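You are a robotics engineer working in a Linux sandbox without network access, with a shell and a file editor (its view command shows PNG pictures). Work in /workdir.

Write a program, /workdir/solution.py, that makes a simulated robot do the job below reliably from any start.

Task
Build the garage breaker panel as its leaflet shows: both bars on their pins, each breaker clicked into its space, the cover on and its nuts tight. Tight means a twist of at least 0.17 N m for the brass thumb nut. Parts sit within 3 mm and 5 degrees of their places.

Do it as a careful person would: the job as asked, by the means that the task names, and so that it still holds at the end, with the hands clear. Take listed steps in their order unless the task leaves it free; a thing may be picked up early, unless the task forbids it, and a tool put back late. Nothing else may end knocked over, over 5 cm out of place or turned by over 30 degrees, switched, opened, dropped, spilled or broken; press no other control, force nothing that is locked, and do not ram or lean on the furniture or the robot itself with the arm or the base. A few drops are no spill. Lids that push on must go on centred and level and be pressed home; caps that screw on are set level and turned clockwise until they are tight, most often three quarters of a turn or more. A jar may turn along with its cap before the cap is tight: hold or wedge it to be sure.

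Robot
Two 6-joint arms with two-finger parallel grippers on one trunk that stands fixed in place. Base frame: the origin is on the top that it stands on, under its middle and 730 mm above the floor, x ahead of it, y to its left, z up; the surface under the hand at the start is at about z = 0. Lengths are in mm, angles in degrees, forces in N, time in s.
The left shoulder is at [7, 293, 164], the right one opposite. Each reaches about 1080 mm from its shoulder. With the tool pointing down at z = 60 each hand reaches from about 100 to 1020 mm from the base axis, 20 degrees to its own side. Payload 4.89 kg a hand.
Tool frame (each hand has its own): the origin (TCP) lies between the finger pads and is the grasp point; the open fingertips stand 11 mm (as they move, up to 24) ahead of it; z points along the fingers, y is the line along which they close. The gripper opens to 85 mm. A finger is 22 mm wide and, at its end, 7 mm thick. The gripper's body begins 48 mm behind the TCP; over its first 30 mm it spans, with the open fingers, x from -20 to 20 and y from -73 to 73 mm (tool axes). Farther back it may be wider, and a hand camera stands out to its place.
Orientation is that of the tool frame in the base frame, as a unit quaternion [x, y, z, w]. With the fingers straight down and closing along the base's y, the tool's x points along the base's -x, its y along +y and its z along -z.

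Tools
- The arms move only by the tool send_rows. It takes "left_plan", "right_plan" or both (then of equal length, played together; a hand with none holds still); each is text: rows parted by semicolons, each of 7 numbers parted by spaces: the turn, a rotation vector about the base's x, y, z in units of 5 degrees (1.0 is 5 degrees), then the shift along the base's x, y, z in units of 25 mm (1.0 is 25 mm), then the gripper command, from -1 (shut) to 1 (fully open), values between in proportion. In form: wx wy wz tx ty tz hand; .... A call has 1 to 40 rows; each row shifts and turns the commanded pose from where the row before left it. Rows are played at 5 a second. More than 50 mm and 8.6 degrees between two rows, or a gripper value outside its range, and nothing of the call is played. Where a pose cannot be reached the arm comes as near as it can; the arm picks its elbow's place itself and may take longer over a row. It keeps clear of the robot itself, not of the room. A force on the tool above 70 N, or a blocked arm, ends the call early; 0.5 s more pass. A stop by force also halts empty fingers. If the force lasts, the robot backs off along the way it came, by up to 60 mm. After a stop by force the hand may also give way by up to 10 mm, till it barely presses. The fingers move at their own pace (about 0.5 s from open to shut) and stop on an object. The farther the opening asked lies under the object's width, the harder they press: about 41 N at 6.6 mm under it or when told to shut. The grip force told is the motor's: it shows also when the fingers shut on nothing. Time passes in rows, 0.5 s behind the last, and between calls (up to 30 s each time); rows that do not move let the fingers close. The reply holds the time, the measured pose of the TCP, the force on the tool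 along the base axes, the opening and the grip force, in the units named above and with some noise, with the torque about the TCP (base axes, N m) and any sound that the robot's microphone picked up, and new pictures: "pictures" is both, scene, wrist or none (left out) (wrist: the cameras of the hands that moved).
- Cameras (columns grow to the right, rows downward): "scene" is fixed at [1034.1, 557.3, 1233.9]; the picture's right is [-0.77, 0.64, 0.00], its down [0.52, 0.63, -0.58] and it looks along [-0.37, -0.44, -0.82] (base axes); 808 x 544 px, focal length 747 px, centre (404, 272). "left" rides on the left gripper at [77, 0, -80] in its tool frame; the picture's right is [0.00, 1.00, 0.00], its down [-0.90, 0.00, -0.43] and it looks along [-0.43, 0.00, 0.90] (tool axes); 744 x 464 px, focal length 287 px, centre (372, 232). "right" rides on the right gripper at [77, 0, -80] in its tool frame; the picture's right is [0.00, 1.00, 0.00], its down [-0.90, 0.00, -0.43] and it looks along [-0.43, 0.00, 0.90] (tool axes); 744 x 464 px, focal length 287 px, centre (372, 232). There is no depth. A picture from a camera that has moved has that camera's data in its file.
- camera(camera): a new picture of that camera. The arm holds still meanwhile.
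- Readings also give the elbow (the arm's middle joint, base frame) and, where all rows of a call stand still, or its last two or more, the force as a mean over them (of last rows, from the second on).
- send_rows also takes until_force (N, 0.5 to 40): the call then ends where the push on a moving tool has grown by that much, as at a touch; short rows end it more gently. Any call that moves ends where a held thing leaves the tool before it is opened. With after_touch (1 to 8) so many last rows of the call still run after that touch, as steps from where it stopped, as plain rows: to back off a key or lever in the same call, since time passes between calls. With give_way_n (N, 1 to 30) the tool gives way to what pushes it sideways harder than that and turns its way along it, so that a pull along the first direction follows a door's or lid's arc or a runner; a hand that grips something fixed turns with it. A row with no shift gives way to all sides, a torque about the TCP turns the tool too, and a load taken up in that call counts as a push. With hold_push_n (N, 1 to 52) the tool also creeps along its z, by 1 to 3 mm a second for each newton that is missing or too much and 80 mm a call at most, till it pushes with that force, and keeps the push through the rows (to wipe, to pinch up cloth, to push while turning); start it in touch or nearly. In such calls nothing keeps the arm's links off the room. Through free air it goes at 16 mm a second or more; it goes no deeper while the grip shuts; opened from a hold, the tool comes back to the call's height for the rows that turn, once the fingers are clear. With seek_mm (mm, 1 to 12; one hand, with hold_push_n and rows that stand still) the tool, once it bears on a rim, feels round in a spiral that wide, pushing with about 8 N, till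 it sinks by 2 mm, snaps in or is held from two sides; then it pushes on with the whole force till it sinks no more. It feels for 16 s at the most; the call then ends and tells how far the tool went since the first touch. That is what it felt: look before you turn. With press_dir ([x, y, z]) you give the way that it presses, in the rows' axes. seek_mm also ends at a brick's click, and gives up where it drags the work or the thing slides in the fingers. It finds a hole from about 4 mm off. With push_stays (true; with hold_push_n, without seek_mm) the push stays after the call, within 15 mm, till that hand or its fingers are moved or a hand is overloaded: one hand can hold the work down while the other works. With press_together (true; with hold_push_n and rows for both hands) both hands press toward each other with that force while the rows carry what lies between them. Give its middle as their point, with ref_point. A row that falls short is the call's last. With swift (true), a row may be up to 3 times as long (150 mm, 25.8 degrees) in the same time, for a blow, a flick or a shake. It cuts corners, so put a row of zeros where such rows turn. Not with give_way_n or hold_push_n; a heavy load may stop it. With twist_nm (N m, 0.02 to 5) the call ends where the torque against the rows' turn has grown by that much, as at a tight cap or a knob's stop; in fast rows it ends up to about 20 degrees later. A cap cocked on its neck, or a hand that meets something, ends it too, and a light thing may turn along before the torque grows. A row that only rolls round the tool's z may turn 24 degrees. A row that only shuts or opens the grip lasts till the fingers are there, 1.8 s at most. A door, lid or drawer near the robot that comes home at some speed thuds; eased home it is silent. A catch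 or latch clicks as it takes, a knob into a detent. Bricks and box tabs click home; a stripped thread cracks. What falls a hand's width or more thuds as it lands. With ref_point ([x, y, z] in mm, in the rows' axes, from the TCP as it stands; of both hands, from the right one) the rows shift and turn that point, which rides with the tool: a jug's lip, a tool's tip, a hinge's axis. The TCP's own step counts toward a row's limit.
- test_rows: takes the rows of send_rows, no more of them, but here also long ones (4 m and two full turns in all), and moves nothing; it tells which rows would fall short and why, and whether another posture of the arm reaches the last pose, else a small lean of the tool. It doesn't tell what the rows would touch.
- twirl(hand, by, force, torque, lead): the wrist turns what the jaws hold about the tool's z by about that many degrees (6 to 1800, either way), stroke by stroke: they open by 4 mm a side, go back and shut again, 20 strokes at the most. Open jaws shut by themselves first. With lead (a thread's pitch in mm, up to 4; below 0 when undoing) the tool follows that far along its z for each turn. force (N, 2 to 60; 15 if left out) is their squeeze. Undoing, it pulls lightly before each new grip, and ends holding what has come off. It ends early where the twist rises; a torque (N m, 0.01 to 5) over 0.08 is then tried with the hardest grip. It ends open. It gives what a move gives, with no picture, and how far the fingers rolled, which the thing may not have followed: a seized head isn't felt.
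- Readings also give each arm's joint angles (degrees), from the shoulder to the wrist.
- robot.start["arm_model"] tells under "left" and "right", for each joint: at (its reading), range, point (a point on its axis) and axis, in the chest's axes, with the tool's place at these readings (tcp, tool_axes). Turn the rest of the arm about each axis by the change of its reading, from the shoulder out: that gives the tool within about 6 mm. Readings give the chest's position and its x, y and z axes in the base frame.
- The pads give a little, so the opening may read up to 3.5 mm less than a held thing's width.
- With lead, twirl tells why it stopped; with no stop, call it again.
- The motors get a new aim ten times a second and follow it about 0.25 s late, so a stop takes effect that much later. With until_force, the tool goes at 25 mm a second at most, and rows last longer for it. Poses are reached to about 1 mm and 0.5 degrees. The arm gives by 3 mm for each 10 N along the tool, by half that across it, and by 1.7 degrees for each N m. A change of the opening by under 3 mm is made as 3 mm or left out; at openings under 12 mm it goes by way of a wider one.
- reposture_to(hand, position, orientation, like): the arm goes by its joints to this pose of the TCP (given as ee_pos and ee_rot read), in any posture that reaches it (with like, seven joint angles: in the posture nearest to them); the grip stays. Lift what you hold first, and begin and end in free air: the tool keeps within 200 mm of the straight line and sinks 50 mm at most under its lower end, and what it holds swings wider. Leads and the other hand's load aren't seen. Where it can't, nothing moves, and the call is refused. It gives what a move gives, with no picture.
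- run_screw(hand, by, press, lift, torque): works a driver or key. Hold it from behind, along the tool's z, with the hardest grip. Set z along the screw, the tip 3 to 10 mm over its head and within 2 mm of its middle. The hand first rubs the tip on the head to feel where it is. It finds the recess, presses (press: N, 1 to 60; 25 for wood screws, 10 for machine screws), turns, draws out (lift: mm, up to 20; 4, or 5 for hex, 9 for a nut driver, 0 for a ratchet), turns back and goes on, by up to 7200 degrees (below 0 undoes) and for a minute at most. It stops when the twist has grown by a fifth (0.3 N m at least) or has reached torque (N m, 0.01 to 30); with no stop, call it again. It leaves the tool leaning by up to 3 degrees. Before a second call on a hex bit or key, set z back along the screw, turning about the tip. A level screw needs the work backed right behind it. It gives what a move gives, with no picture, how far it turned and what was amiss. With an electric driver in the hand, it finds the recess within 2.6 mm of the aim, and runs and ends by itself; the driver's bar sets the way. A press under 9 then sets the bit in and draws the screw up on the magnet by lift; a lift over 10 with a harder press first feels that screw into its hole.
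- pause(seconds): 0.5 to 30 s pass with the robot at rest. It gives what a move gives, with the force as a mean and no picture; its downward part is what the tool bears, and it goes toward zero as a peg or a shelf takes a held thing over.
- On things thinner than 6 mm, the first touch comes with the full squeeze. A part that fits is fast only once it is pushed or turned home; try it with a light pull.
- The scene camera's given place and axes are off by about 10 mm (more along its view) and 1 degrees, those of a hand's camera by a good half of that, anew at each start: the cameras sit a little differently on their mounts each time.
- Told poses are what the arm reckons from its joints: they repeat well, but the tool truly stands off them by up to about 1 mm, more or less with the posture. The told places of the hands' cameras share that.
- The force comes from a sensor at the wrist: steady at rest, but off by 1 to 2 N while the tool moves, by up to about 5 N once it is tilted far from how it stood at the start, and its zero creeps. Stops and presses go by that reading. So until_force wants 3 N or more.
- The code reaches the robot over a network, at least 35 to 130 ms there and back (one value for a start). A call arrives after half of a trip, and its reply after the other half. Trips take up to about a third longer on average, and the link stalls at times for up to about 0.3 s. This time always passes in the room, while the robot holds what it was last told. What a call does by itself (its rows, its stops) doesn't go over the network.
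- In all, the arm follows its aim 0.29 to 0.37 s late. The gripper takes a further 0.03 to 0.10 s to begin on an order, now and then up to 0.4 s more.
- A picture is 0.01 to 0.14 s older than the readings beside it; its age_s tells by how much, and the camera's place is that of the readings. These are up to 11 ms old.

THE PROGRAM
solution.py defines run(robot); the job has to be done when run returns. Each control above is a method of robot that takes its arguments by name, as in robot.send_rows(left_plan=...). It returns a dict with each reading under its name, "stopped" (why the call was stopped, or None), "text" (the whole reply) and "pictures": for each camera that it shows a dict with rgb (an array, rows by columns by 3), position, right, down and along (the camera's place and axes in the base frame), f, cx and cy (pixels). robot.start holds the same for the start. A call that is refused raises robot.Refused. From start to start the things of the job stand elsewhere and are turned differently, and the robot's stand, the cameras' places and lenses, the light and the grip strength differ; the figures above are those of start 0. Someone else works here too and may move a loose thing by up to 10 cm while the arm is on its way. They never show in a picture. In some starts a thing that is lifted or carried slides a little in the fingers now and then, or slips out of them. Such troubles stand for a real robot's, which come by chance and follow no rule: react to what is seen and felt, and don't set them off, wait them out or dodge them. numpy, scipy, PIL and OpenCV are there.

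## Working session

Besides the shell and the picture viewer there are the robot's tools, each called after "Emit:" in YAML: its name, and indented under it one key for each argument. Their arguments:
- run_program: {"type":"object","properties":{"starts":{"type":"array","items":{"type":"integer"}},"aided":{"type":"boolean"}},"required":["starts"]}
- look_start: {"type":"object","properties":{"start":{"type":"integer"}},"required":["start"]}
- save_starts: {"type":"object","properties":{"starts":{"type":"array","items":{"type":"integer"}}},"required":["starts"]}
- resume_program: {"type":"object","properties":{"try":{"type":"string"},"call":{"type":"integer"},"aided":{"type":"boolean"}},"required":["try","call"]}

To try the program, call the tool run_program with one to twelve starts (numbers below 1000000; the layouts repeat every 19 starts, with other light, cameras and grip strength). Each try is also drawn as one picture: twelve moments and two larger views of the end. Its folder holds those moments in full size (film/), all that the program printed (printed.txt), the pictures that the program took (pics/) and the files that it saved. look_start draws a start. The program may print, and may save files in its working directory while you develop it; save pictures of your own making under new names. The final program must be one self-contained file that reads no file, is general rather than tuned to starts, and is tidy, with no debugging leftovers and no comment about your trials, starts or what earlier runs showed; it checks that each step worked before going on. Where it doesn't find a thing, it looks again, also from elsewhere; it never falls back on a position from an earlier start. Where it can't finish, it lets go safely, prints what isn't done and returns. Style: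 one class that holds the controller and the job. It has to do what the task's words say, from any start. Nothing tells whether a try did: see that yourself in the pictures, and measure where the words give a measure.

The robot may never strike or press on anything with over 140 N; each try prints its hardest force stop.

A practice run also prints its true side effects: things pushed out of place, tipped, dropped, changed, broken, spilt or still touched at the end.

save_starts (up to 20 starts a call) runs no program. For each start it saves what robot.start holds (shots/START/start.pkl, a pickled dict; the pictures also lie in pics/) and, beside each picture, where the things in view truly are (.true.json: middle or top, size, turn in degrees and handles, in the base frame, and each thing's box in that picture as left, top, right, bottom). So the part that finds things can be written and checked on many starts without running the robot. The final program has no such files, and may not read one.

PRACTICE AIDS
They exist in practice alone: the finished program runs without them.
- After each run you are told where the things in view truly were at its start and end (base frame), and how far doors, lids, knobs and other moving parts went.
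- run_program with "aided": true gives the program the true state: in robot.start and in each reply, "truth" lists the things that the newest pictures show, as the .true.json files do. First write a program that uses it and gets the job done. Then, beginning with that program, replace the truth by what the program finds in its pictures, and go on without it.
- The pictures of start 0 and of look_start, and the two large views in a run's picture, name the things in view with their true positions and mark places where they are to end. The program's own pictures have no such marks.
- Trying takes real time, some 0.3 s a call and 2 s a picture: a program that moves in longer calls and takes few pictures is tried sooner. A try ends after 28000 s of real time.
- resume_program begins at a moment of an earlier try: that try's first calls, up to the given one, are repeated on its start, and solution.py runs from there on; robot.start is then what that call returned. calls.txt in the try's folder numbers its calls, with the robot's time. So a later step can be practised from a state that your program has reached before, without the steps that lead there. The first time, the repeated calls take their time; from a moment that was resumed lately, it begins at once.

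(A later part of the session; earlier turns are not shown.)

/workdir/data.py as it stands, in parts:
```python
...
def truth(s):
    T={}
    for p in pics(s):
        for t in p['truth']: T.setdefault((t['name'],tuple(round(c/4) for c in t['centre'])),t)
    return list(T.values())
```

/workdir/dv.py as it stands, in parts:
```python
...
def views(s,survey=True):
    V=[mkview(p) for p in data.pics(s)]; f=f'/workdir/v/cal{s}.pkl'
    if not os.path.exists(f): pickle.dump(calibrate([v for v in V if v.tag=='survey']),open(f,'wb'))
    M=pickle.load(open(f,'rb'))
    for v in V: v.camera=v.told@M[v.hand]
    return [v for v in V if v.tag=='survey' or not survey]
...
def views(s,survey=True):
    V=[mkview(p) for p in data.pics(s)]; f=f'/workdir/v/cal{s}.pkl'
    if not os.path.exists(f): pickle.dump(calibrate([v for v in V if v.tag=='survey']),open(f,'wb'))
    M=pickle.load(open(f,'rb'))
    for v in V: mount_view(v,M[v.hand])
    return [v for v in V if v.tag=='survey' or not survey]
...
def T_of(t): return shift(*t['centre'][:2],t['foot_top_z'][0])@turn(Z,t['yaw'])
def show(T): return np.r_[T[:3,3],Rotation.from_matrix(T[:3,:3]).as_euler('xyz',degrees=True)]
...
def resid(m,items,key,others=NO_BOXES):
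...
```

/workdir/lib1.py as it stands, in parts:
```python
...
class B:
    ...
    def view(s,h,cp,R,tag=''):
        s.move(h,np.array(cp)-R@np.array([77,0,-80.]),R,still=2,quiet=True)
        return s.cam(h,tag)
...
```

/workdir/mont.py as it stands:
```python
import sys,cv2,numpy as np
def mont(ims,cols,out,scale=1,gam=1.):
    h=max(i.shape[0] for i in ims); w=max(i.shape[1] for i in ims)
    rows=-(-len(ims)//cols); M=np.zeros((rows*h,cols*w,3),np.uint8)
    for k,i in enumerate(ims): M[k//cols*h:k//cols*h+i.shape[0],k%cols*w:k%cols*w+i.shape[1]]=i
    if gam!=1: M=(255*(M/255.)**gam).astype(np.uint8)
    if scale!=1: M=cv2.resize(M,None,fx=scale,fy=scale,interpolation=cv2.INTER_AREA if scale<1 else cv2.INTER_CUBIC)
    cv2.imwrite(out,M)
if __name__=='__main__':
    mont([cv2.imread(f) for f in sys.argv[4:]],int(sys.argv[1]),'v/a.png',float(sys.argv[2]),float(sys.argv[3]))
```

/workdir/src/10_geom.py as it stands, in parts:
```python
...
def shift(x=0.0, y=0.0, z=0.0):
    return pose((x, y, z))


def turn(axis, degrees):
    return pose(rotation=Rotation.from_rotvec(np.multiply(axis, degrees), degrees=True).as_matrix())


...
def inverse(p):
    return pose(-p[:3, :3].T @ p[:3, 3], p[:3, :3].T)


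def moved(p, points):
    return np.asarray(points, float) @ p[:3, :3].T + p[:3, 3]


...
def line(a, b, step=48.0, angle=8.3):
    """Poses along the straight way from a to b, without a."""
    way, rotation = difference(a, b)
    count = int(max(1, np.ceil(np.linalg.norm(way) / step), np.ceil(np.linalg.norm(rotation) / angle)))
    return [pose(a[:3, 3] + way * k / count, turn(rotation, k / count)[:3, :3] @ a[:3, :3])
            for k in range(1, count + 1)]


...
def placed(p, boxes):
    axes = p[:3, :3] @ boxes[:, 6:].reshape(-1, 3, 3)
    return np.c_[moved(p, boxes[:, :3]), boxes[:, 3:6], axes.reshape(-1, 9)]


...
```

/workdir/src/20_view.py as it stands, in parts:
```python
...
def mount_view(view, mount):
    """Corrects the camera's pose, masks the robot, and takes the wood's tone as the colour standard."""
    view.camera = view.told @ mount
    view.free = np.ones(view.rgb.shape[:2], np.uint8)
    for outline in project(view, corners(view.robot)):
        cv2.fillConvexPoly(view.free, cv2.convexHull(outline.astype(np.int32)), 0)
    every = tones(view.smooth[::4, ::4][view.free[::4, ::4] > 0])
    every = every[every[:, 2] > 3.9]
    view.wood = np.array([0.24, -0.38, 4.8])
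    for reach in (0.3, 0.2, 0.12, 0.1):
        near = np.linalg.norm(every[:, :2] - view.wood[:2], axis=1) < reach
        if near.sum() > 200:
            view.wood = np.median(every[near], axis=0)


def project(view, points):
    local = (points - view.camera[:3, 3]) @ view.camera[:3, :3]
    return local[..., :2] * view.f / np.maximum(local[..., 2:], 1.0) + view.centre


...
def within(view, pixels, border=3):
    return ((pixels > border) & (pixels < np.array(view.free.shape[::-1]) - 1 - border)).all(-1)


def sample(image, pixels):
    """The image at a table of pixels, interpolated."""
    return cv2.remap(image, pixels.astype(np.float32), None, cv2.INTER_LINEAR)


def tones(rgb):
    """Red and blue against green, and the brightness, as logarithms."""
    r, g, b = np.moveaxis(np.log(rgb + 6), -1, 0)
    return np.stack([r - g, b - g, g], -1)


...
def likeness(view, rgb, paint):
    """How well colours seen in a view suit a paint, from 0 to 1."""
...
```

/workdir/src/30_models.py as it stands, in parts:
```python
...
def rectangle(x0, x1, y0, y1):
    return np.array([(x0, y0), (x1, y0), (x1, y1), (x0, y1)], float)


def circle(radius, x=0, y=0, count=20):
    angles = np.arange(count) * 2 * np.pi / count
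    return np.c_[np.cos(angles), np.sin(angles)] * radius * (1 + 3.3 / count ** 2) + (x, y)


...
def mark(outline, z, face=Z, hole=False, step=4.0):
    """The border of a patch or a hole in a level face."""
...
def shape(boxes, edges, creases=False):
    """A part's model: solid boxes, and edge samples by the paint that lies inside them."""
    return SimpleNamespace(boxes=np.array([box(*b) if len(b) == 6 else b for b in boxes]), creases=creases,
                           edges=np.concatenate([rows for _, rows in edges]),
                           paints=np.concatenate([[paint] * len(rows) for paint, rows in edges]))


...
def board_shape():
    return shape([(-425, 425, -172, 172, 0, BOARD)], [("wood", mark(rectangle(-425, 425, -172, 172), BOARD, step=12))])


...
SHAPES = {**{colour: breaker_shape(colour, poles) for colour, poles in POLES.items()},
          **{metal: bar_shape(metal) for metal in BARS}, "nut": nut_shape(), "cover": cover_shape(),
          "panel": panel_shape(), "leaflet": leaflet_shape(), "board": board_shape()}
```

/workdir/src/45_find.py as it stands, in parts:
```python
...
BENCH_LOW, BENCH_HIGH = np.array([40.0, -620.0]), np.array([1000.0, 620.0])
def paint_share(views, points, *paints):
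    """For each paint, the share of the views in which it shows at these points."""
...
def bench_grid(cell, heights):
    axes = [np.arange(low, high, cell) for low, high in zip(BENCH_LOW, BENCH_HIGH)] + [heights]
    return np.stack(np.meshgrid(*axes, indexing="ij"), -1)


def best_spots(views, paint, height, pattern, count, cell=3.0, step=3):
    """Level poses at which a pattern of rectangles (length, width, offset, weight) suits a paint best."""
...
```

```bash
cd /workdir && cat src/45_find.py dv.py data.py dev0.py
```

```text
# ---------------------------------------------------------------- finding things

BENCH_LOW, BENCH_HIGH = np.array([40.0, -620.0]), np.array([1000.0, 620.0])


def paint_share(views, points, *paints):
    """For each paint, the share of the views in which it shows at these points."""
    flat = points.reshape(-1, 3).astype(np.float32)
    total, count = np.zeros((len(paints), len(flat)), np.float32), np.zeros(len(flat), np.float32)
    for view in views:
        pixels = project(view, flat)
        seen = np.nonzero(within(view, pixels, 0))[0]
        column, row = np.round(pixels[seen]).astype(int).T
        free = view.free[row, column] > 0
        seen, column, row = seen[free], column[free], row[free]
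        count[seen] += 1
        for k, paint in enumerate(paints):
            total[k, seen] += likeness(view, view.smooth, paint)[row, column]
    return (total / np.maximum(count + 0.3, min(2, len(views)))).reshape(len(paints), *points.shape[:-1])


def bench_grid(cell, heights):
    axes = [np.arange(low, high, cell) for low, high in zip(BENCH_LOW, BENCH_HIGH)] + [heights]
    return np.stack(np.meshgrid(*axes, indexing="ij"), -1)


def best_spots(views, paint, height, pattern, count, cell=3.0, step=3):
    """Level poses at which a pattern of rectangles (length, width, offset, weight) suits a paint best."""
    grid = bench_grid(cell, [height])[:, :, 0]
    share = paint_share(views, grid, paint)[0]
    size, found = int(np.hypot(*share.shape)), []
    for yaw in range(0, 360 if any(p[2] for p in pattern) else 180, step):
        rotation = turn(Z, yaw)[:2, :2]
        to_grid = np.c_[rotation, np.array(share.shape) / 2 - rotation @ (size / 2, size / 2)]
        turned = cv2.warpAffine(share.T, to_grid, (size, size), flags=cv2.INTER_LINEAR | cv2.WARP_INVERSE_MAP)
        score = sum(weight * np.roll(cv2.blur(turned, (int(length / cell) | 1, int(width / cell) | 1)),
                                     -round(offset / cell), 0) for length, width, offset, weight in pattern)
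        for _ in range(count):
            _, value, _, spot = cv2.minMaxLoc(score)
            found.append((value, BENCH_LOW + cell * (to_grid @ (*spot, 1)), yaw))
            cv2.circle(score, spot, round(pattern[0][0] / 3 / cell), -9, -1)
    spots = []
    for _, middle, yaw in sorted(found, key=lambda f: -f[0]):
        if len(spots) < count and all(np.linalg.norm(middle - s[:2, 3]) > pattern[0][0] / 3 for s in spots):
            spots.append(shift(*middle, height) @ turn(Z, yaw))
    return spots


def best_fit(kind, guesses, views, others=NO_BOXES, **options):
    return max((fit(SHAPES[kind], guess, views, others, **options) for guess in guesses), key=lambda f: f[1])


def find_leaflet(views):
    spots = best_spots(views, "white", 4, [(424, 30, 15, 1.6), (540, 30, 15, -0.9), (424, 30, -15, -1)], 3, 5.0)
    return best_fit("leaflet", spots, views, reaches=(14, 12, 8, 5, 3, 2), sigma=(30, 30, 0.2, 0.03, 0.03, 5))


def find_panel(views):
    spots = best_spots(views, "thing", 45, [(300, 170, 0, 1.6), (350, 220, 0, -1.3)], 4, 4.0)
    guesses = [shift(z=BOARD - 45) @ spot @ turn(Z, yaw) for spot in spots for yaw in (0, 180)]
    return best_fit("panel", guesses, views, reaches=(12, 10, 6, 4, 3, 2), sigma=(20, 20, 0.1, 0.02, 0.02, 5))


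def find_cover(views, others):
    pattern = [(300, 170, 0, 2.2), (340, 210, 0, -1.6), (236, 46, 0, -0.5)]
    guesses = [spot for height in (8, 25, 66) for spot in best_spots(views, "silver", height, pattern, 3, 4.0)]
    return best_fit("cover", guesses, views, others, reaches=(14, 12, 9, 6, 4, 3, 2, 2))


def find_bar(kind, views, others):
    pattern = [(120, 12, 0, 1.5), (140, 36, 0, -1.5)]
    guesses = [spot @ turn(X, roll) @ shift(z=-6) for height in (9, 27)
               for spot in best_spots(views, kind, height, pattern, 3) for roll in (0, 90, 180, 270)]
    return best_fit(kind, guesses, views, others)


def peaks(volume, grid, size, least, count):
    """The places of the highest local maxima of a volume."""
    volume = ndimage.gaussian_filter(volume, 0.8)
    top = (volume == ndimage.maximum_filter(volume, size)) & (volume > least)
    return grid[top][np.argsort(-volume[top])][:count]


def lattice(*limits, counts):
    axes = [np.linspace(low, high, n) for low, high, n in zip(limits[::2], limits[1::2], counts)]
    return np.stack(np.meshgrid(*axes), -1).reshape(-1, 3)


LYING = [turn(Y, 90 + pitch) @ turn(Z, roll) for pitch, roll in ((0, 0), (-15, 0), (15, 0), (0, -12), (0, 12))]
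BREAKER_TURNS = np.array([turn(Z, yaw) @ rest for rest in LYING + [np.eye(4), turn(X, 90)]
                          for yaw in range(0, 360, 10)])[:, :3, :3]


def breaker_guesses(colour, seed, views):
    """Poses of a breaker whose cap lies at the seed, ranked by how its colours suit the pictures."""
    half = POLES[colour] * PITCH / 2
    cap = lattice(4 - half, half - 4, -18, 18, -4, 5, counts=(3, 5, 2))
    body = lattice(3 - half, half - 3, -33, 33, -46, -13, counts=(2, 5, 4))
    round_cap = np.concatenate([lattice(0, 0, -28, 28, -3, 6, counts=(1, 2, 3)),
                                lattice(0, 0, 0, 18, 14, 14, counts=(1, 3, 1))])
    round_body = np.concatenate([lattice(0, 0, -45, 45, -46, -13, counts=(1, 2, 4)),
                                 lattice(0, 0, -33, 33, -58, -58, counts=(1, 5, 1))])
    coloured, dark = paint_share(views, seed + np.moveaxis(np.mgrid[-90:91:3, -90:91:3, -90:91:3], 0, -1),
                                 colour, "dark")
    offsets = lattice(-12, 12, -12, 12, -6, 6, counts=(7, 7, 3))

    def mean(volume, points):
        cells = ((points @ BREAKER_TURNS.transpose(0, 2, 1))[:, None] + offsets[:, None]) / 3 + 30.5
        return volume[tuple(np.moveaxis(np.clip(cells, 0, 60).astype(int), -1, 0))].mean(-1)

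    score = mean(coloured, cap) - mean(coloured, round_cap) + mean(dark + 0.3 * coloured, body)
    score -= 0.5 * mean(dark, round_body)
    guesses = []
    for k in np.argsort(-score.max(1)):
        guess = pose(seed + offsets[score[k].argmax()], BREAKER_TURNS[k]) @ shift(z=-50)
        low = corners(placed(guess, SHAPES[colour].boxes))[..., 2].min()
        if -12 < low < 45 and all(guess[:3, 2] @ g[:3, 2] < 0.93 or abs(guess[:3, 1] @ g[:3, 1]) < 0.93
                                  for g in guesses):
            guesses.append(guess)
        if len(guesses) == 5:
            break
    return guesses


def colour_match(kind, place, views, others):
    """The share of a part's visible surface that has the colour it should."""
    model, shares = SHAPES[kind], []
    inner = model.edges[:, :3] - 3 * unit(model.edges[:, 12:15])
    for paint in set(model.paints) - {"any"}:
        values = [0.0]
        for view in views:
            shown = visible_edges(model, place, view, others)[0]
            shown = shown[model.paints[shown] == paint]
            if len(shown):
                pixels = project(view, moved(place, inner[shown]))
                values += list(likeness(view, sample(view.smooth, pixels[None])[0], paint))
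        shares.append(np.mean(values))
    return min(shares)


def right_way_round(colour, place, views, others=NO_BOXES):
    """Of the two poses that a breaker's outline allows, the one whose toggle suits the pictures."""
    toggle = SHAPES[colour].boxes[2]
    points = toggle[:3] + lattice(-0.5, 0.5, -0.5, 0.5, -0.2, 0.7, counts=(3, 3, 3)) * toggle[3:6]
    both = [place, place @ turn(Z, 180)]
    blockers = np.concatenate([placed(place, SHAPES[colour].boxes[:2]), others])
    lead = 0.0
    for view in views:
        spots = np.array([moved(option, points) for option in both])
        pixels = project(view, spots)
        unseen = hidden(view.camera[:3, 3], spots.reshape(-1, 3), np.concatenate([blockers, view.robot]))
        seen = (within(view, pixels) & ~unseen.reshape(2, -1)).all(0)
        dark = likeness(view, sample(view.smooth, pixels), "dark")
        lead += (dark[0] - dark[1]) @ seen / len(points)
    return both[int(lead < 0)], abs(lead)


def find_breakers(colour, seeds, views, others):
    found = []
    for seed in seeds:
        near = [view for view in views if within(view, project(view, seed), 0)]
        fits = [fit(SHAPES[colour], guess, near, others, reaches=(6, 5, 4, 3))
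                for guess in breaker_guesses(colour, seed, near)]
        if fits:
            place = right_way_round(colour, max(fits, key=lambda f: f[1])[0], near, others)[0]
            place, quality = fit(SHAPES[colour], place, near, others, reaches=(4, 3, 2, 2))
            found.append((place, quality * colour_match(colour, place, near, others)))
    return found


NUT_TURNS = [np.eye(4), turn(X, 180)] + [turn(Z, yaw) @ turn(X, tilt) for tilt in (35, 90) for yaw in range(0, 360, 45)]


def find_nut(seed, views, others):
    near = [view for view in views if within(view, project(view, seed), 0)]
    place, quality = best_fit("nut", [pose(seed) @ rest @ shift(z=-9) for rest in NUT_TURNS], near, others,
                              reaches=(5, 4, 3, 2, 2))
    return place, quality * colour_match("nut", place, near, others)
import glob,pickle,time,os,data
for f in sorted(glob.glob('/workdir/src/[1-4]*.py')): exec(compile(open(f).read(),f,'exec'))
from mont import mont
np.set_printoptions(linewidth=200,suppress=True,precision=2)
ARM={'left':(np.array([60,420,164.]),-1),'right':(np.array([60,-420,164.]),1)}
def mkview(p):
    if 'tools' not in p:
        T=pose(p['position'],np.array([p['right'],p['down'],p['along']]).T)@inverse(CAMERA_MOUNT); p=dict(p,tools={h:T for h in HANDS},widths={h:85 for h in HANDS},truth=None,tag='')
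    B=np.concatenate([placed(p['tools'][h],gripper_boxes(p['widths'][h])) for h in HANDS])
    v=take_view(p,p['hand'],B); v.tag=p['tag']; v.tools=p['tools']; v.widths=p['widths']; v.truth=p['truth']; return v
def views(s,survey=True):
    V=[mkview(p) for p in data.pics(s)]; f=f'/workdir/v/cal{s}.pkl'
    if not os.path.exists(f): pickle.dump(calibrate([v for v in V if v.tag=='survey']),open(f,'wb'))
    M=pickle.load(open(f,'rb'))
    for v in V: v.camera=v.told@M[v.hand]
    return [v for v in V if v.tag=='survey' or not survey]
def runviews(run,s=0):
    M=pickle.load(open(f'/workdir/v/cal{s}.pkl','rb')); V=[mkview(p) for p in pickle.load(open(f'/workdir/runs/{run}/pics.pkl','rb')) if p['hand']!='scene']
    for v in V: v.camera=v.told@M[v.hand]
    return V
def views(s,survey=True):
    V=[mkview(p) for p in data.pics(s)]; f=f'/workdir/v/cal{s}.pkl'
    if not os.path.exists(f): pickle.dump(calibrate([v for v in V if v.tag=='survey']),open(f,'wb'))
    M=pickle.load(open(f,'rb'))
    for v in V: mount_view(v,M[v.hand])
    return [v for v in V if v.tag=='survey' or not survey]
def draw(v,items,others=None,crop=None,scale=2,gam=.8):
    im=cv2.resize((255*(v.rgb[:,:,::-1]/255.)**gam).astype(np.uint8),None,fx=scale,fy=scale,interpolation=cv2.INTER_CUBIC)
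    for k,(m,T) in enumerate(items):
        O=np.concatenate([NO_BOXES]+[placed(t,n.boxes) for j,(n,t) in enumerate(items) if j!=k])
        i,c=visible_edges(m,T,v,O)
        for u in project(v,moved(T,m.edges[i,:3])):
            cv2.circle(im,tuple(((u+.5)*scale*16-8).astype(int)),12 if scale>1.5 else 6,(255,0,255) if k%2 else (0,255,0),-1,cv2.LINE_AA,4)
    if crop is not None:
        c,r=crop; u=((project(v,np.array(c,float))+.5)*scale).astype(int); im=cv2.copyMakeBorder(im,r,r,r,r,0); u=np.clip(u,0,[744*scale,464*scale]).astype(int); im=im[u[1]:u[1]+2*r,u[0]:u[0]+2*r]
    return im
def T_of(t): return shift(*t['centre'][:2],t['foot_top_z'][0])@turn(Z,t['yaw'])
def show(T): return np.r_[T[:3,3],Rotation.from_matrix(T[:3,:3]).as_euler('xyz',degrees=True)]
def runviews(run,s=0):
    M=pickle.load(open(f'/workdir/v/cal{s}.pkl','rb')); V=[mkview(p) for p in pickle.load(open(f'/workdir/runs/{run}/pics.pkl','rb')) if p['hand']!='scene']
    for v in V: mount_view(v,M[v.hand])
    return V
def resid(m,items,key,others=NO_BOXES):
    R={}
    for v,T in items:
        i,c=visible_edges(m,T,v,others)
        if not len(i): continue
        o,sc,J=match_edges(m,T,v,i,c,4); d=np.linalg.norm(moved(T,m.edges[i,:3])-v.camera[:3,3],axis=1)/287
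        for k,oo,ss,jj in zip(i,o*d,sc,J):
            if ss>.3: R.setdefault(key(m.edges[k],m.paints[k]),[]).append(np.r_[unit(jj[:3])@T[:3,:3],oo])
    for k in sorted(R,key=str):
        a=np.array(R[k])
        if k is None or len(a)<20: continue
        x=least_squares(lambda x:np.r_[a[:,:3]@x-a[:,3],.3*x],np.zeros(3),loss='cauchy',f_scale=.4).x
        print(k,len(a),'shift',x,'med',np.median(a[:,3]).round(2),'mad',np.median(abs(a[:,:3]@x-a[:,3])).round(2))
import pickle,glob
def run(s): return f'runs/{"009" if s<10 else "010"}_start{s}'
def pics(s): return pickle.load(open(run(s)+'/pics.pkl','rb'))
def truth(s):
    T={}
    for p in pics(s):
        for t in p['truth']: T.setdefault((t['name'],tuple(round(c/4) for c in t['centre'])),t)
    return list(T.values())
import pickle,time
np.set_printoptions(linewidth=200,suppress=True,precision=2)
class D:
    def __init__(s,robot):
        s.r=robot; s.last=robot.start; s.w={h:85. for h in HANDS}; s.pics=[]
        s.w={h:(85. if s.last[h+'_grip_width']>84 else 0. if s.last[h+'_gripper_force']>10 else s.last[h+'_grip_width']) for h in HANDS}
        s.aim={h:s.tool(h) for h in HANDS}; s.arm={'left':(np.array([60,420,164.]),-1),'right':(np.array([60,-420,164.]),1)}
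    def tool(s,h): return pose(s.last[h+'_ee_pos'],Rotation.from_quat(s.last[h+'_ee_rot']).as_matrix())
    def say(s,h,tag=''):
        L=s.last; e=difference(s.aim[h],s.tool(h))
        extra=[l for l in L['text'].split('\n') if not l.startswith(('left_','right_','chest','clock','left joints','right joints'))]
        print(tag,h[0],s.tool(h)[:3,3],'err',e[0],e[1],'F',L[h+'_contact_force'],L[h+'_torque'],'w',L[h+'_grip_width'],L[h+'_gripper_force'],L['clock'],[x[:230] for x in extra])
    def play(s,h,path,w=None,still=0,say=False,**kw):
        if w is not None: s.w[h]=w
        rows=[]
        for T in list(path)+[path[-1]]*still:
            d,r=difference(s.aim[h],T); s.aim[h]=T
            rows.append(' '.join('%.5f'%v for v in [*(r/5),*(d/25),s.w[h]/42.5-1]))
        while rows:
            s.last=s.r.send_rows(**{h+'_plan':';'.join(rows[:40])},**kw); rows=rows[40:]
        off=distance(s.aim[h],s.tool(h))
        if say or s.last['stopped'] or off[0]>2: s.say(h,say or '')
        if s.last['stopped']: s.aim[h]=s.tool(h)
    def go(s,h,T=None,w=None,step=48,**kw):
        s.play(h,line(s.aim[h],s.aim[h] if T is None else T,step),w,**kw)
    def by(s,h,d,**kw): s.go(h,pose(d)@s.aim[h],**kw)
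    def travel(s,h,T,w=None,**kw):
        a=arm_inverse(*s.arm[h],s.aim[h]); b=arm_inverse(*s.arm[h],T)
        for n in range(1,200):
            path=[arm_forward(*s.arm[h],a+(b-a)*k/n)[0] for k in range(n+1)]
            if all(distance(p,q)[0]<48 and distance(p,q)[1]<8.3 for p,q in zip(path,path[1:])): break
        s.play(h,path[1:],w,**kw)
    def cam(s,h,tag=''):
        r=s.r.camera(camera=h); pic=r['pictures'][h]
        s.pics.append(dict(pic,tag=tag,hand=h,truth=r.get('truth'),tools={k:s.tool(k) for k in HANDS},widths={k:s.last[k+'_grip_width'] for k in HANDS}))
        return r
    def look(s,h,C,yaw,tilt,dist,roll=0,px=(0,-.2)):
        T=turn(Z,yaw)@turn(Y,tilt)@turn(X,roll)@DOWN@CAMERA_MOUNT
        T[:3,3]=np.array(C)-unit(T[:3,:3]@[px[0],px[1],1])*dist
        s.travel(h,T@inverse(CAMERA_MOUNT),still=2); return s.cam(h)
    def truth(s,r,*names):
        for t in r.get('truth') or []:
            if any(n in t['name'] for n in names): print('   truth',t['name'],t['centre'],t['yaw'],t['tilt'],t['foot_top_z'])
    def save(s): pickle.dump(s.pics,open('pics.pkl','wb'))
def at(x,y,z,yaw=0): return shift(x,y,z)@turn(Z,yaw)@DOWN
```

View /workdir/start0/pics/000_scene.png

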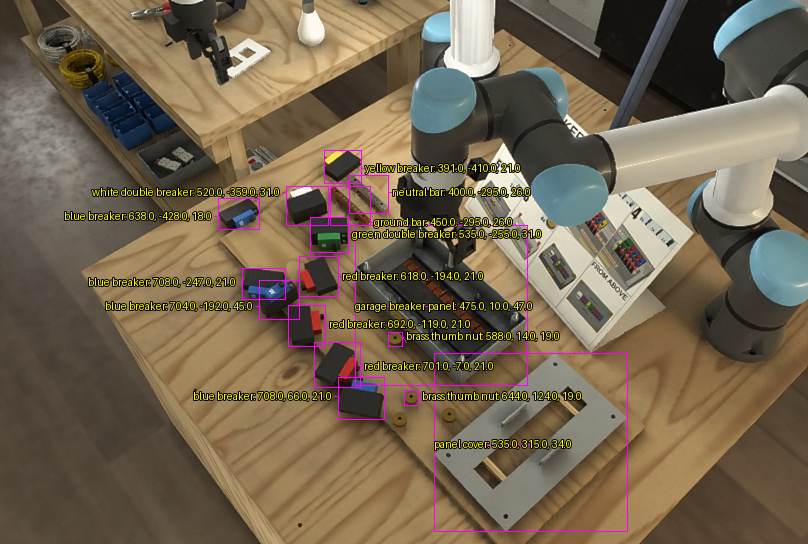

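```bash
cd /workdir && cat mont.py; cat > /tmp/t.py <<'E'
import data
for t in data.truth(0): print({k:v for k,v in t.items() if k!='box'})
E
python - < /tmp/t.py | cut -c1-330; ls shots/0 shots/0/pics
```

```text
import sys,cv2,numpy as np
def mont(ims,cols,out,scale=1,gam=1.):
    h=max(i.shape[0] for i in ims); w=max(i.shape[1] for i in ims)
    rows=-(-len(ims)//cols); M=np.zeros((rows*h,cols*w,3),np.uint8)
    for k,i in enumerate(ims): M[k//cols*h:k//cols*h+i.shape[0],k%cols*w:k%cols*w+i.shape[1]]=i
    if gam!=1: M=(255*(M/255.)**gam).astype(np.uint8)
    if scale!=1: M=cv2.resize(M,None,fx=scale,fy=scale,interpolation=cv2.INTER_AREA if scale<1 else cv2.INTER_CUBIC)
    cv2.imwrite(out,M)
if __name__=='__main__':
    mont([cv2.imread(f) for f in sys.argv[4:]],int(sys.argv[1]),'v/a.png',float(sys.argv[2]),float(sys.argv[3]))
{'name': 'garage breaker panel', 'centre': [475.0, 10.0, 47.0], 'size': [300.0, 170.0, 70.0], 'yaw': 90.0, 'tilt': 0, 'foot_top_z': [12.0, 82.0]}
{'name': 'neutral bar', 'centre': [400.0, -295.0, 26.0], 'size': [120.0, 12.0, 13.0], 'yaw': 90.0, 'tilt': 0, 'foot_top_z': [19.0, 32.0]}
{'name': 'ground bar', 'centre': [450.0, -295.0, 26.0], 'size': [120.0, 12.0, 13.0], 'yaw': 90.0, 'tilt': 0, 'foot_top_z': [19.0, 32.0]}
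{'name': 'panel cover', 'centre': [535.0, 315.0, 34.0], 'size': [300.0, 170.0, 20.0], 'yaw': 180.0, 'tilt': 0, 'foot_top_z': [24.0, 44.0]}
{'name': 'white double breaker', 'centre': [520.0, -359.0, 31.0], 'size': [38.0, 74.0, 66.0], 'yaw': -113.0, 'tilt': 90, 'foot_top_z': [12.0, 50.0]}
{'name': 'blue breaker', 'centre': [638.0, -428.0, 18.0], 'size': [19.0, 74.0, 66.0], 'yaw': -95.0, 'tilt': 75, 'foot_top_z': [0.0, 35.0]}
{'name': 'red breaker', 'centre': [701.0, -7.0, 21.0], 'size': [19.0, 74.0, 66.0], 'yaw': -1.0, 'tilt': 90, 'foot_top_z': [12.0, 31.0]}
{'name': 'blue breaker', 'centre': [708.0, -247.0, 21.0], 'size': [19.0, 74.0, 66.0], 'yaw': 1.0, 'tilt': 90, 'foot_top_z': [12.0, 31.0]}
{'name': 'yellow breaker', 'centre': [391.0, -410.0, 21.0], 'size': [19.0, 74.0, 66.0], 'yaw': -90.0, 'tilt': 90, 'foot_top_z': [12.0, 31.0]}
{'name': 'green double breaker', 'centre': [535.0, -255.0, 31.0], 'size': [38.0, 74.0, 66.0], 'yaw': 83.0, 'tilt': 90, 'foot_top_z': [12.0, 50.0]}
{'name': 'red breaker', 'centre': [692.0, -119.0, 21.0], 'size': [19.0, 74.0, 66.0], 'yaw': 25.0, 'tilt': 90, 'foot_top_z': [12.0, 31.0]}
{'name': 'blue breaker', 'centre': [708.0, 66.0, 21.0], 'size': [19.0, 74.0, 66.0], 'yaw': 0.0, 'tilt': 79, 'foot_top_z': [0.0, 42.0]}
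{'name': 'red breaker', 'centre': [618.0, -194.0, 21.0], 'size': [19.0, 74.0, 66.0], 'yaw': -24.0, 'tilt': 90, 'foot_top_z': [12.0, 31.0]}
{'name': 'blue breaker', 'centre': [704.0, -192.0, 45.0], 'size': [19.0, 74.0, 66.0], 'yaw': -91.0, 'tilt': 0, 'foot_top_z': [12.0, 78.0]}
{'name': 'brass thumb nut', 'centre': [644.0, 124.0, 19.0], 'size': [25.0, 25.0, 14.0], 'yaw': -121.0, 'tilt': 0, 'foot_top_z': [12.0, 26.0]}
{'name': 'brass thumb nut', 'centre': [588.0, 14.0, 19.0], 'size': [25.0, 25.0, 14.0], 'yaw': -90.0, 'tilt': 0, 'foot_top_z': [12.0, 26.0]}
shots/0:
pics
start.pkl

shots/0/pics:
000_left.json
000_left.png
000_left.true.json
000_right.json
000_right.png
000_right.true.json
000_scene.json
000_scene.png
000_scene.true.json
```

```bash
cd /workdir && python - <<'E'
import re
s=open('src/45_find.py').read()
s=s.replace('''            total[k, seen] += likeness(view, view.smooth, paint)[row, column]
''','''            if paint not in view.maps:
                view.maps[paint] = likeness(view, view.smooth, paint).astype(np.float16)
            total[k, seen] += view.maps[paint][row, column]
''')
open('src/45_find.py','w').write(s)
s=open('src/20_view.py').read()
s=s.replace('''    view.camera = view.told @ mount
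''','''    view.camera, view.maps = view.told @ mount, {}
''')
open('src/20_view.py','w').write(s)
E
cat > /tmp/t.py <<'E'
from dv import *
import sys
COUNT={'white':1,'green':1,'blue':4,'red':3,'yellow':1}
for s in range(0,19,3):
    V=views(s); tr=data.truth(s)
    t0=time.time()
    P=T_of([t for t in tr if 'garage' in t['name']][0]); C=T_of([t for t in tr if 'cover' in t['name']][0])
    O=np.concatenate([placed(P,SHAPES['panel'].boxes),placed(C,SHAPES['cover'].boxes)])
    grid=bench_grid(4.,np.arange(6,80,5.))
    vols=paint_share(V,grid,*COUNT,'brass')
    print('start',s,'vol',round(time.time()-t0,1))
    for col,vol in zip([*COUNT,'brass'],vols):
        sm=ndimage.gaussian_filter(vol,.8); top=(sm==ndimage.maximum_filter(sm,(7,7,9)))&(sm>.15)
        o=np.argsort(-sm[top])[:COUNT.get(col,4)+3]; S=grid[top][o]; val=sm[top][o]
        TT=np.array([t['centre'] for t in tr if t['name'].startswith(col)])
        print('  ',col,' '.join('%.2f/%d'%(v,np.linalg.norm(TT-p,axis=1).min()) for p,v in zip(S,val)))
E
python - < /tmp/t.py
```

```text
start 0 vol 4.3
   white 0.97/483 0.97/461 0.97/630 0.97/509
   green 0.97/22 0.47/722 0.45/529 0.44/774
   blue 0.97/20 0.96/22 0.96/19 0.96/18 0.95/16 0.47/756 0.45/700
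   red 0.97/18 0.96/21 0.96/24 0.96/18 0.47/778 0.46/774
   yellow 0.89/21 0.29/72 0.25/627
   brass 0.96/3 0.96/73 0.95/46 0.81/8 0.65/475 0.59/406 0.43/451
start 3 vol 4.3
   white 0.97/564 0.97/549 0.97/558 0.97/453
   green 0.96/25 0.96/7 0.50/500 0.49/756
   blue 0.96/21 0.96/18 0.94/21 0.94/19 0.92/21 0.91/21 0.46/822
   red 0.95/18 0.94/19 0.92/20 0.49/883 0.48/884 0.47/854
   yellow 0.96/17 0.43/960 0.42/916 0.29/728
   brass 0.96/121 0.96/162 0.96/2 0.95/3 0.71/158 0.70/182 0.69/162
start 6 vol 4.3
   white 0.97/521 0.97/469 0.97/540 0.97/544
   green 0.97/20 0.50/544 0.39/470 0.27/693
   blue 0.95/19 0.94/21 0.92/19 0.91/20 0.91/22 0.33/331 0.33/270
   red 0.94/16 0.94/21 0.94/23 0.91/21 0.89/17 0.46/58
   yellow 0.94/20 0.22/627
   brass 0.92/108 0.89/7 0.89/135 0.87/7 0.69/466 0.41/66 0.33/369
start 9 vol 4.3
   white 0.97/478 0.97/489 0.97/606 0.97/504
   green 0.91/30 0.49/460 0.42/660 0.37/465
   blue 0.97/18 0.95/18 0.85/13 0.81/21 0.41/576 0.41/383 0.40/540
   red 0.96/21 0.96/16 0.94/18 0.92/17 0.88/23 0.87/22
   yellow 0.94/21 0.24/681 0.22/660 0.22/542
   brass 0.96/77 0.96/2 0.96/2 0.95/69 0.69/530 0.36/109 0.34/770
start 12 vol 4.0
   white 0.97/524 0.97/479 0.97/644 0.97/669
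   green 0.91/27 0.60/619 0.47/526
   blue 0.97/19 0.96/20 0.96/23 0.96/18 0.95/16 0.93/24 0.40/660
   red 0.97/17 0.95/23 0.82/23 0.43/542 0.43/549 0.42/692
   yellow 0.91/18 0.25/542 0.20/545 0.18/517
   brass 0.95/2 0.95/56 0.95/83 0.80/4 0.68/370 0.68/363 0.45/497
start 15 vol 4.1
   white 0.97/406 0.97/518 0.97/532 0.97/524
   green 0.97/22 0.53/411 0.33/336 0.27/48
   blue 0.97/19 0.96/22 0.95/16 0.93/25 0.93/21 0.42/569 0.41/575
   red 0.92/22 0.90/18 0.90/19 0.46/384 0.45/372 0.44/370
   yellow 0.84/19 0.41/580 0.26/620 0.20/473
   brass 0.96/132 0.95/4 0.91/122 0.86/4 0.66/325 0.39/420 0.39/325
start 18 vol 3.8
   white 0.97/19 0.97/549 0.97/573 0.97/592
   green 0.96/25 0.51/453 0.44/379
   blue 0.97/19 0.96/21 0.95/18 0.94/7 0.89/16 0.30/368 0.30/356
   red 0.97/16 0.95/18 0.95/16 0.93/23 0.93/19 0.45/463
   yellow 0.96/20 0.22/517 0.17/436
   brass 0.95/2 0.94/85 0.90/8 0.79/276 0.70/143 0.69/163 0.59/275
```

```bash
cd /workdir && cat > /tmp/t.py <<'E'
from dv import *
ims=[]
for s in (0,4,7,9,6,13):
    V=views(s); tr=data.truth(s)
    P=T_of([t for t in tr if 'garage' in t['name']][0])
    g=np.stack(np.meshgrid(np.arange(-560,560,1.6),np.arange(400,-330,-1.6),[12.]),-1)[:,:,0]; g[...,2]=0
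    G=moved(P,g); st=[]
    for v in V:
        px=project(v,G); ok=within(v,px,0)&(sample(v.free.astype(np.float32),px)>.99)
        im=sample(v.smooth,px)/np.exp(v.wood[2])*140; im[~ok]=np.nan; st.append(im)
    M=np.nan_to_num(np.nanmedian(np.array(st),0)); M=np.clip(M,0,255).astype(np.uint8)[:,:,::-1].copy()
    for x in range(-500,501,100): cv2.line(M,(int((x+560)/1.6),0),(int((x+560)/1.6),8),(0,255,0))
    for y in range(-300,401,100): cv2.line(M,(0,int((400-y)/1.6)),(8,int((400-y)/1.6)),(0,255,0))
    cv2.putText(M,str(s),(20,30),0,.8,(0,255,0),2); ims.append(M)
mont(ims,2,'v/a.png')
E
python - < /tmp/t.py 2>&1 | grep -v Warn | tail -3
```

```text
(no output)
```

View /workdir/v/a.png

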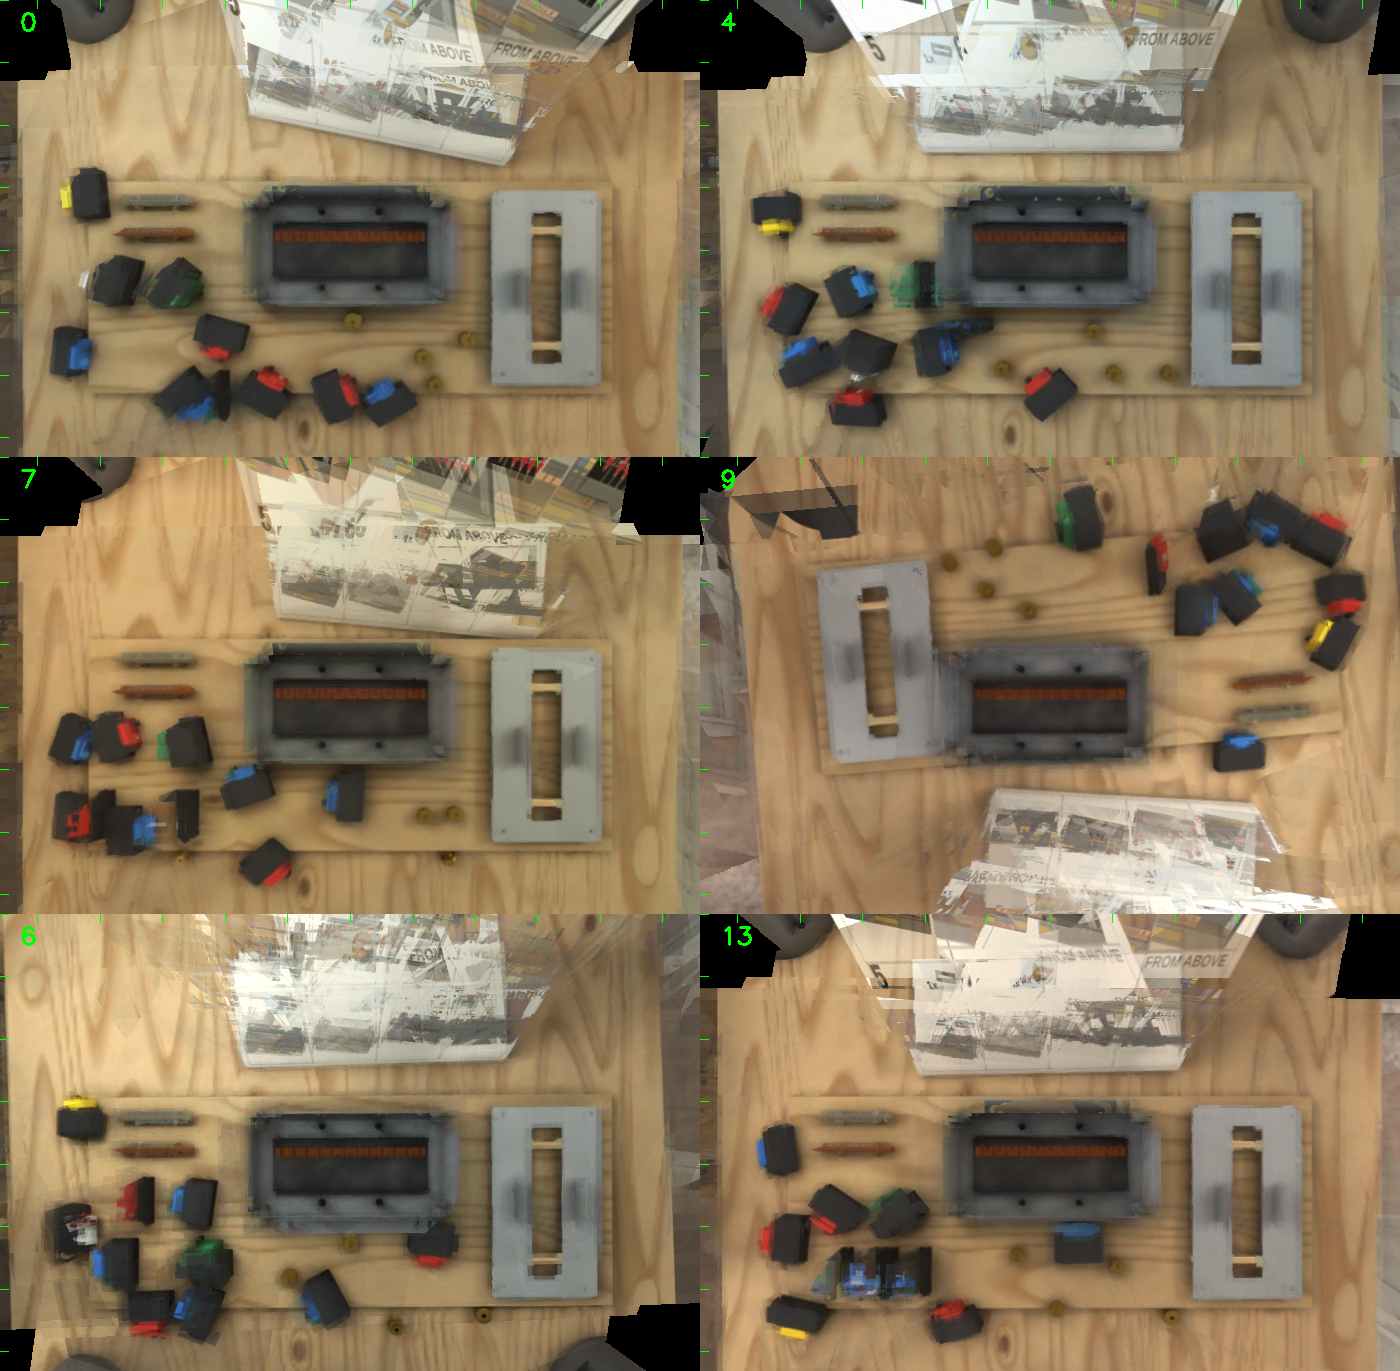

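```bash
cd /workdir && python - <<'E'
s=open('src/45_find.py').read()
a=s.index('def best_spots'); b=s.index('def peaks')
s=s[:a]+'''def best_spots(share, cell, pattern, count, step=3):
    """Level poses at which a pattern of rectangles (length, width, offset, weight) suits a map best."""
    size, found = int(np.hypot(*share.shape)), []
    for yaw in range(0, 360 if any(p[2] for p in pattern) else 180, step):
        rotation = turn(Z, yaw)[:2, :2]
        to_grid = np.c_[rotation, np.array(share.shape) / 2 - rotation @ (size / 2, size / 2)]
        turned = cv2.warpAffine(share.T, to_grid, (size, size), flags=cv2.INTER_LINEAR | cv2.WARP_INVERSE_MAP)
        score = sum(weight * np.roll(cv2.blur(turned, (int(length / cell) | 1, int(width / cell) | 1)),
                                     -round(offset / cell), 0) for length, width, offset, weight in pattern)
        for _ in range(count):
            _, value, _, spot = cv2.minMaxLoc(score)
            found.append((value, BENCH_LOW + cell * (to_grid @ (*spot, 1)), yaw))
            cv2.circle(score, spot, round(pattern[0][0] / 3 / cell), -9, -1)
    spots = []
    for _, middle, yaw in sorted(found, key=lambda f: -f[0]):
        if len(spots) < count and all(np.linalg.norm(middle - s[:2, 3]) > pattern[0][0] / 3 for s in spots):
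            spots.append(shift(*middle) @ turn(Z, yaw))
    return spots


def paint_map(views, paint, height, cell):
    return paint_share(views, bench_grid(cell, [height])[:, :, 0], paint)[0]


def grain_match(views, height, cell):
    """How well the views agree on the wood's grain if it lies at this height."""
    grid = bench_grid(cell, [height])[:, :, 0]
    total, power, count = np.zeros((3, *grid.shape[:2]), np.float32)
    for view in views:
        pixels = project(view, grid)
        level = tones(sample(view.smooth, pixels))[..., 2]
        wood = within(view, pixels) & (sample(paint_picture(view, "wood") * view.free, pixels) > 0.5)
        seen = cv2.erode(wood.astype(np.uint8), np.ones((5, 5)))
        grain = np.clip(level - cv2.GaussianBlur(level, (0, 0), 1.5), -0.04, 0.04) * seen
        total, power, count = total + grain, power + grain ** 2, count + seen
    return cv2.blur(total ** 2 - power, (7, 7)) / (cv2.blur(power * (count - 1), (7, 7)) + 1e-4)


def best_fit(kind, guesses, views, others=NO_BOXES, **options):
    return max((fit(SHAPES[kind], guess, views, others, **options) for guess in guesses), key=lambda f: f[1])


def find_board(views, others):
    raised = grain_match(views, BOARD, 2.0) - grain_match(views, 0, 2.0)
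    spots = best_spots(np.clip(raised, -0.3, 0.3), 2.0, [(840, 340, 0, 1)], 1, 2)
    return best_fit("board", spots, views, others, reaches=(14, 12, 8, 5, 3, 2), sigma=(30, 30, 0.05, 0.01, 0.01, 3))


def find_leaflet(views):
    pattern = [(424, 30, 15, 1.6), (540, 30, 15, -0.9), (424, 30, -15, -1)]
    spots = best_spots(paint_map(views, "white", 4, 5.0), 5.0, pattern, 3)
    return best_fit("leaflet", spots, views, reaches=(14, 12, 8, 5, 3, 2), sigma=(30, 30, 0.2, 0.03, 0.03, 5))


def find_panel(views):
    spots = best_spots(paint_map(views, "thing", 45, 4.0), 4.0, [(300, 170, 0, 1.6), (350, 220, 0, -1.3)], 4)
    guesses = [shift(z=BOARD) @ spot @ turn(Z, yaw) for spot in spots for yaw in (0, 180)]
    return best_fit("panel", guesses, views, reaches=(12, 10, 6, 4, 3, 2), sigma=(20, 20, 0.1, 0.02, 0.02, 5))


def find_cover(views, others):
    pattern = [(300, 170, 0, 2.2), (340, 210, 0, -1.6), (236, 46, 0, -0.5)]
    guesses = [shift(z=height) @ spot for height in (8, 25, 66)
               for spot in best_spots(paint_map(views, "silver", height, 4.0), 4.0, pattern, 3)]
    return best_fit("cover", guesses, views, others, reaches=(14, 12, 9, 6, 4, 3, 2, 2))


'''+s[b:]
s=s.replace('''            if paint not in view.maps:
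                view.maps[paint] = likeness(view, view.smooth, paint).astype(np.float16)
            total[k, seen] += view.maps[paint][row, column]
''','''            total[k, seen] += paint_picture(view, paint)[row, column]
''').replace('''def paint_share(''','''def paint_picture(view, paint):
    if paint not in view.maps:
        view.maps[paint] = likeness(view, view.smooth, paint).astype(np.float32)
    return view.maps[paint]


def paint_share(''')
open('src/45_find.py','w').write(s)
s=open('src/30_models.py').read()
s=s.replace('''[(-425, 425, -172, 172, 0, BOARD)], [("wood", mark(rectangle(-425, 425, -172, 172), BOARD, step=12))]''','''[(-420, 420, -170, 170, 0, BOARD)], [("wood", mark(rectangle(-420, 420, -170, 170), BOARD, step=12))]''')
open('src/30_models.py','w').write(s)
E
cat > /tmp/t.py <<'E'
from dv import *
ims=[]
for s in range(19):
    V=views(s); tr=data.truth(s); t0=time.time()
    P=T_of([t for t in tr if 'garage' in t['name']][0]); C=T_of([t for t in tr if 'cover' in t['name']][0])
    O=np.concatenate([placed(P,SHAPES['panel'].boxes),placed(C,SHAPES['cover'].boxes)])
    raised=grain_match(V,BOARD,2.)-grain_match(V,0,2.)
    g=best_spots(np.clip(raised,-.3,.3),2.,[(840,340,0,1)],1,2)[0]
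    B,q=find_board(V,O)
    print(s,'guess',show(inverse(C)@g)[[0,1,5]],'fit',show(inverse(C)@B)[[0,1,5]],round(q,2),round(time.time()-t0,1))
    if s in (0,7,9): ims.append(cv2.cvtColor(np.clip(raised*250+128,0,255).astype(np.uint8),cv2.COLOR_GRAY2BGR))
    if s in (0,7): resid(SHAPES['board'],[(v,B) for v in V],lambda e,p:tuple(np.round(e[12:15])),O)
mont(ims,3,'v/a.png',.7)
E
python - < /tmp/t.py 2>&1 | tail -40
```

```text
0 guess [  5. 303. -90.] fit [  0.66 304.66 -90.04] 0.23 3.7
(np.float64(-340.0), np.float64(0.0), np.float64(0.0)) 158 shift [ 0.21  0.   -0.68] med -0.42 mad 0.4
(np.float64(0.0), np.float64(-840.0), np.float64(0.0)) 328 shift [ 0.    0.82 -1.6 ] med -1.32 mad 0.53
(np.float64(0.0), np.float64(840.0), np.float64(-0.0)) 296 shift [ 0.   -0.53 -0.1 ] med -0.57 mad 0.4
(np.float64(340.0), np.float64(0.0), np.float64(0.0)) 158 shift [ 0.4   0.   -5.52] med -1.35 mad 0.32
1 guess [ -1.65 298.82 -89.  ] fit [ -1.68 306.92 -89.59] 0.29 3.2
2 guess [  1.78 288.09 -89.  ] fit [ -1.75 305.09 -89.58] 0.28 2.8
3 guess [ -5.2  297.95 -89.  ] fit [ -1.77 305.07 -89.73] 0.35 3.2
4 guess [ -1.15 295.02 -89.  ] fit [  1.76 305.6  -90.2 ] 0.29 3.1
5 guess [  4.15 294.97 -91.  ] fit [  1.62 306.4  -90.25] 0.31 2.9
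6 guess [ -1.68 295.1   90.  ] fit [ -2.1  306.05  90.49] 0.27 2.9
7 guess [  1. 301. -90.] fit [  0.42 305.17 -90.02] 0.31 3.2
(np.float64(-340.0), np.float64(0.0), np.float64(0.0)) 145 shift [ 1.   0.  -1.8] med -1.39 mad 0.38
(np.float64(0.0), np.float64(-840.0), np.float64(0.0)) 537 shift [ 0.    0.26 -0.9 ] med -0.59 mad 0.28
(np.float64(0.0), np.float64(840.0), np.float64(-0.0)) 356 shift [ 0.   -1.25 -1.4 ] med -1.31 mad 0.3
(np.float64(340.0), np.float64(0.0), np.float64(0.0)) 130 shift [-0.67  0.   -2.36] med -1.09 mad 0.54
8 guess [  4.35 297.08 -91.  ] fit [  2.3  305.84 -90.49] 0.27 2.7
9 guess [  5. 301. -90.] fit [ -0.12 305.79 -89.94] 0.22 2.6
10 guess [  5. 303. -90.] fit [  0.21 304.89 -90.04] 0.27 3.2
11 guess [  1.61 298.39 -90.  ] fit [ -1.63 306.12 -89.81] 0.3 3.0
12 guess [ -3. 297. -90.] fit [ -0.42 304.9  -90.03] 0.34 3.2
13 guess [  1. 299. -90.] fit [ -0.53 306.02 -89.9 ] 0.28 3.1
14 guess [ -5.2  297.95 -89.  ] fit [ -3.1  304.8  -89.61] 0.38 3.1
15 guess [  0.79 296.85 -89.  ] fit [  1.33 306.91 -90.19] 0.3 3.2
16 guess [  4.42 295.75 -91.  ] fit [  0.15 304.4  -90.22] 0.35 3.3
17 guess [  1. 298. -90.] fit [  1.17 305.57 -90.05] 0.28 3.2
18 guess [  0.51 295.97 -91.  ] fit [  0.17 305.35 -90.04] 0.29 2.8
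```

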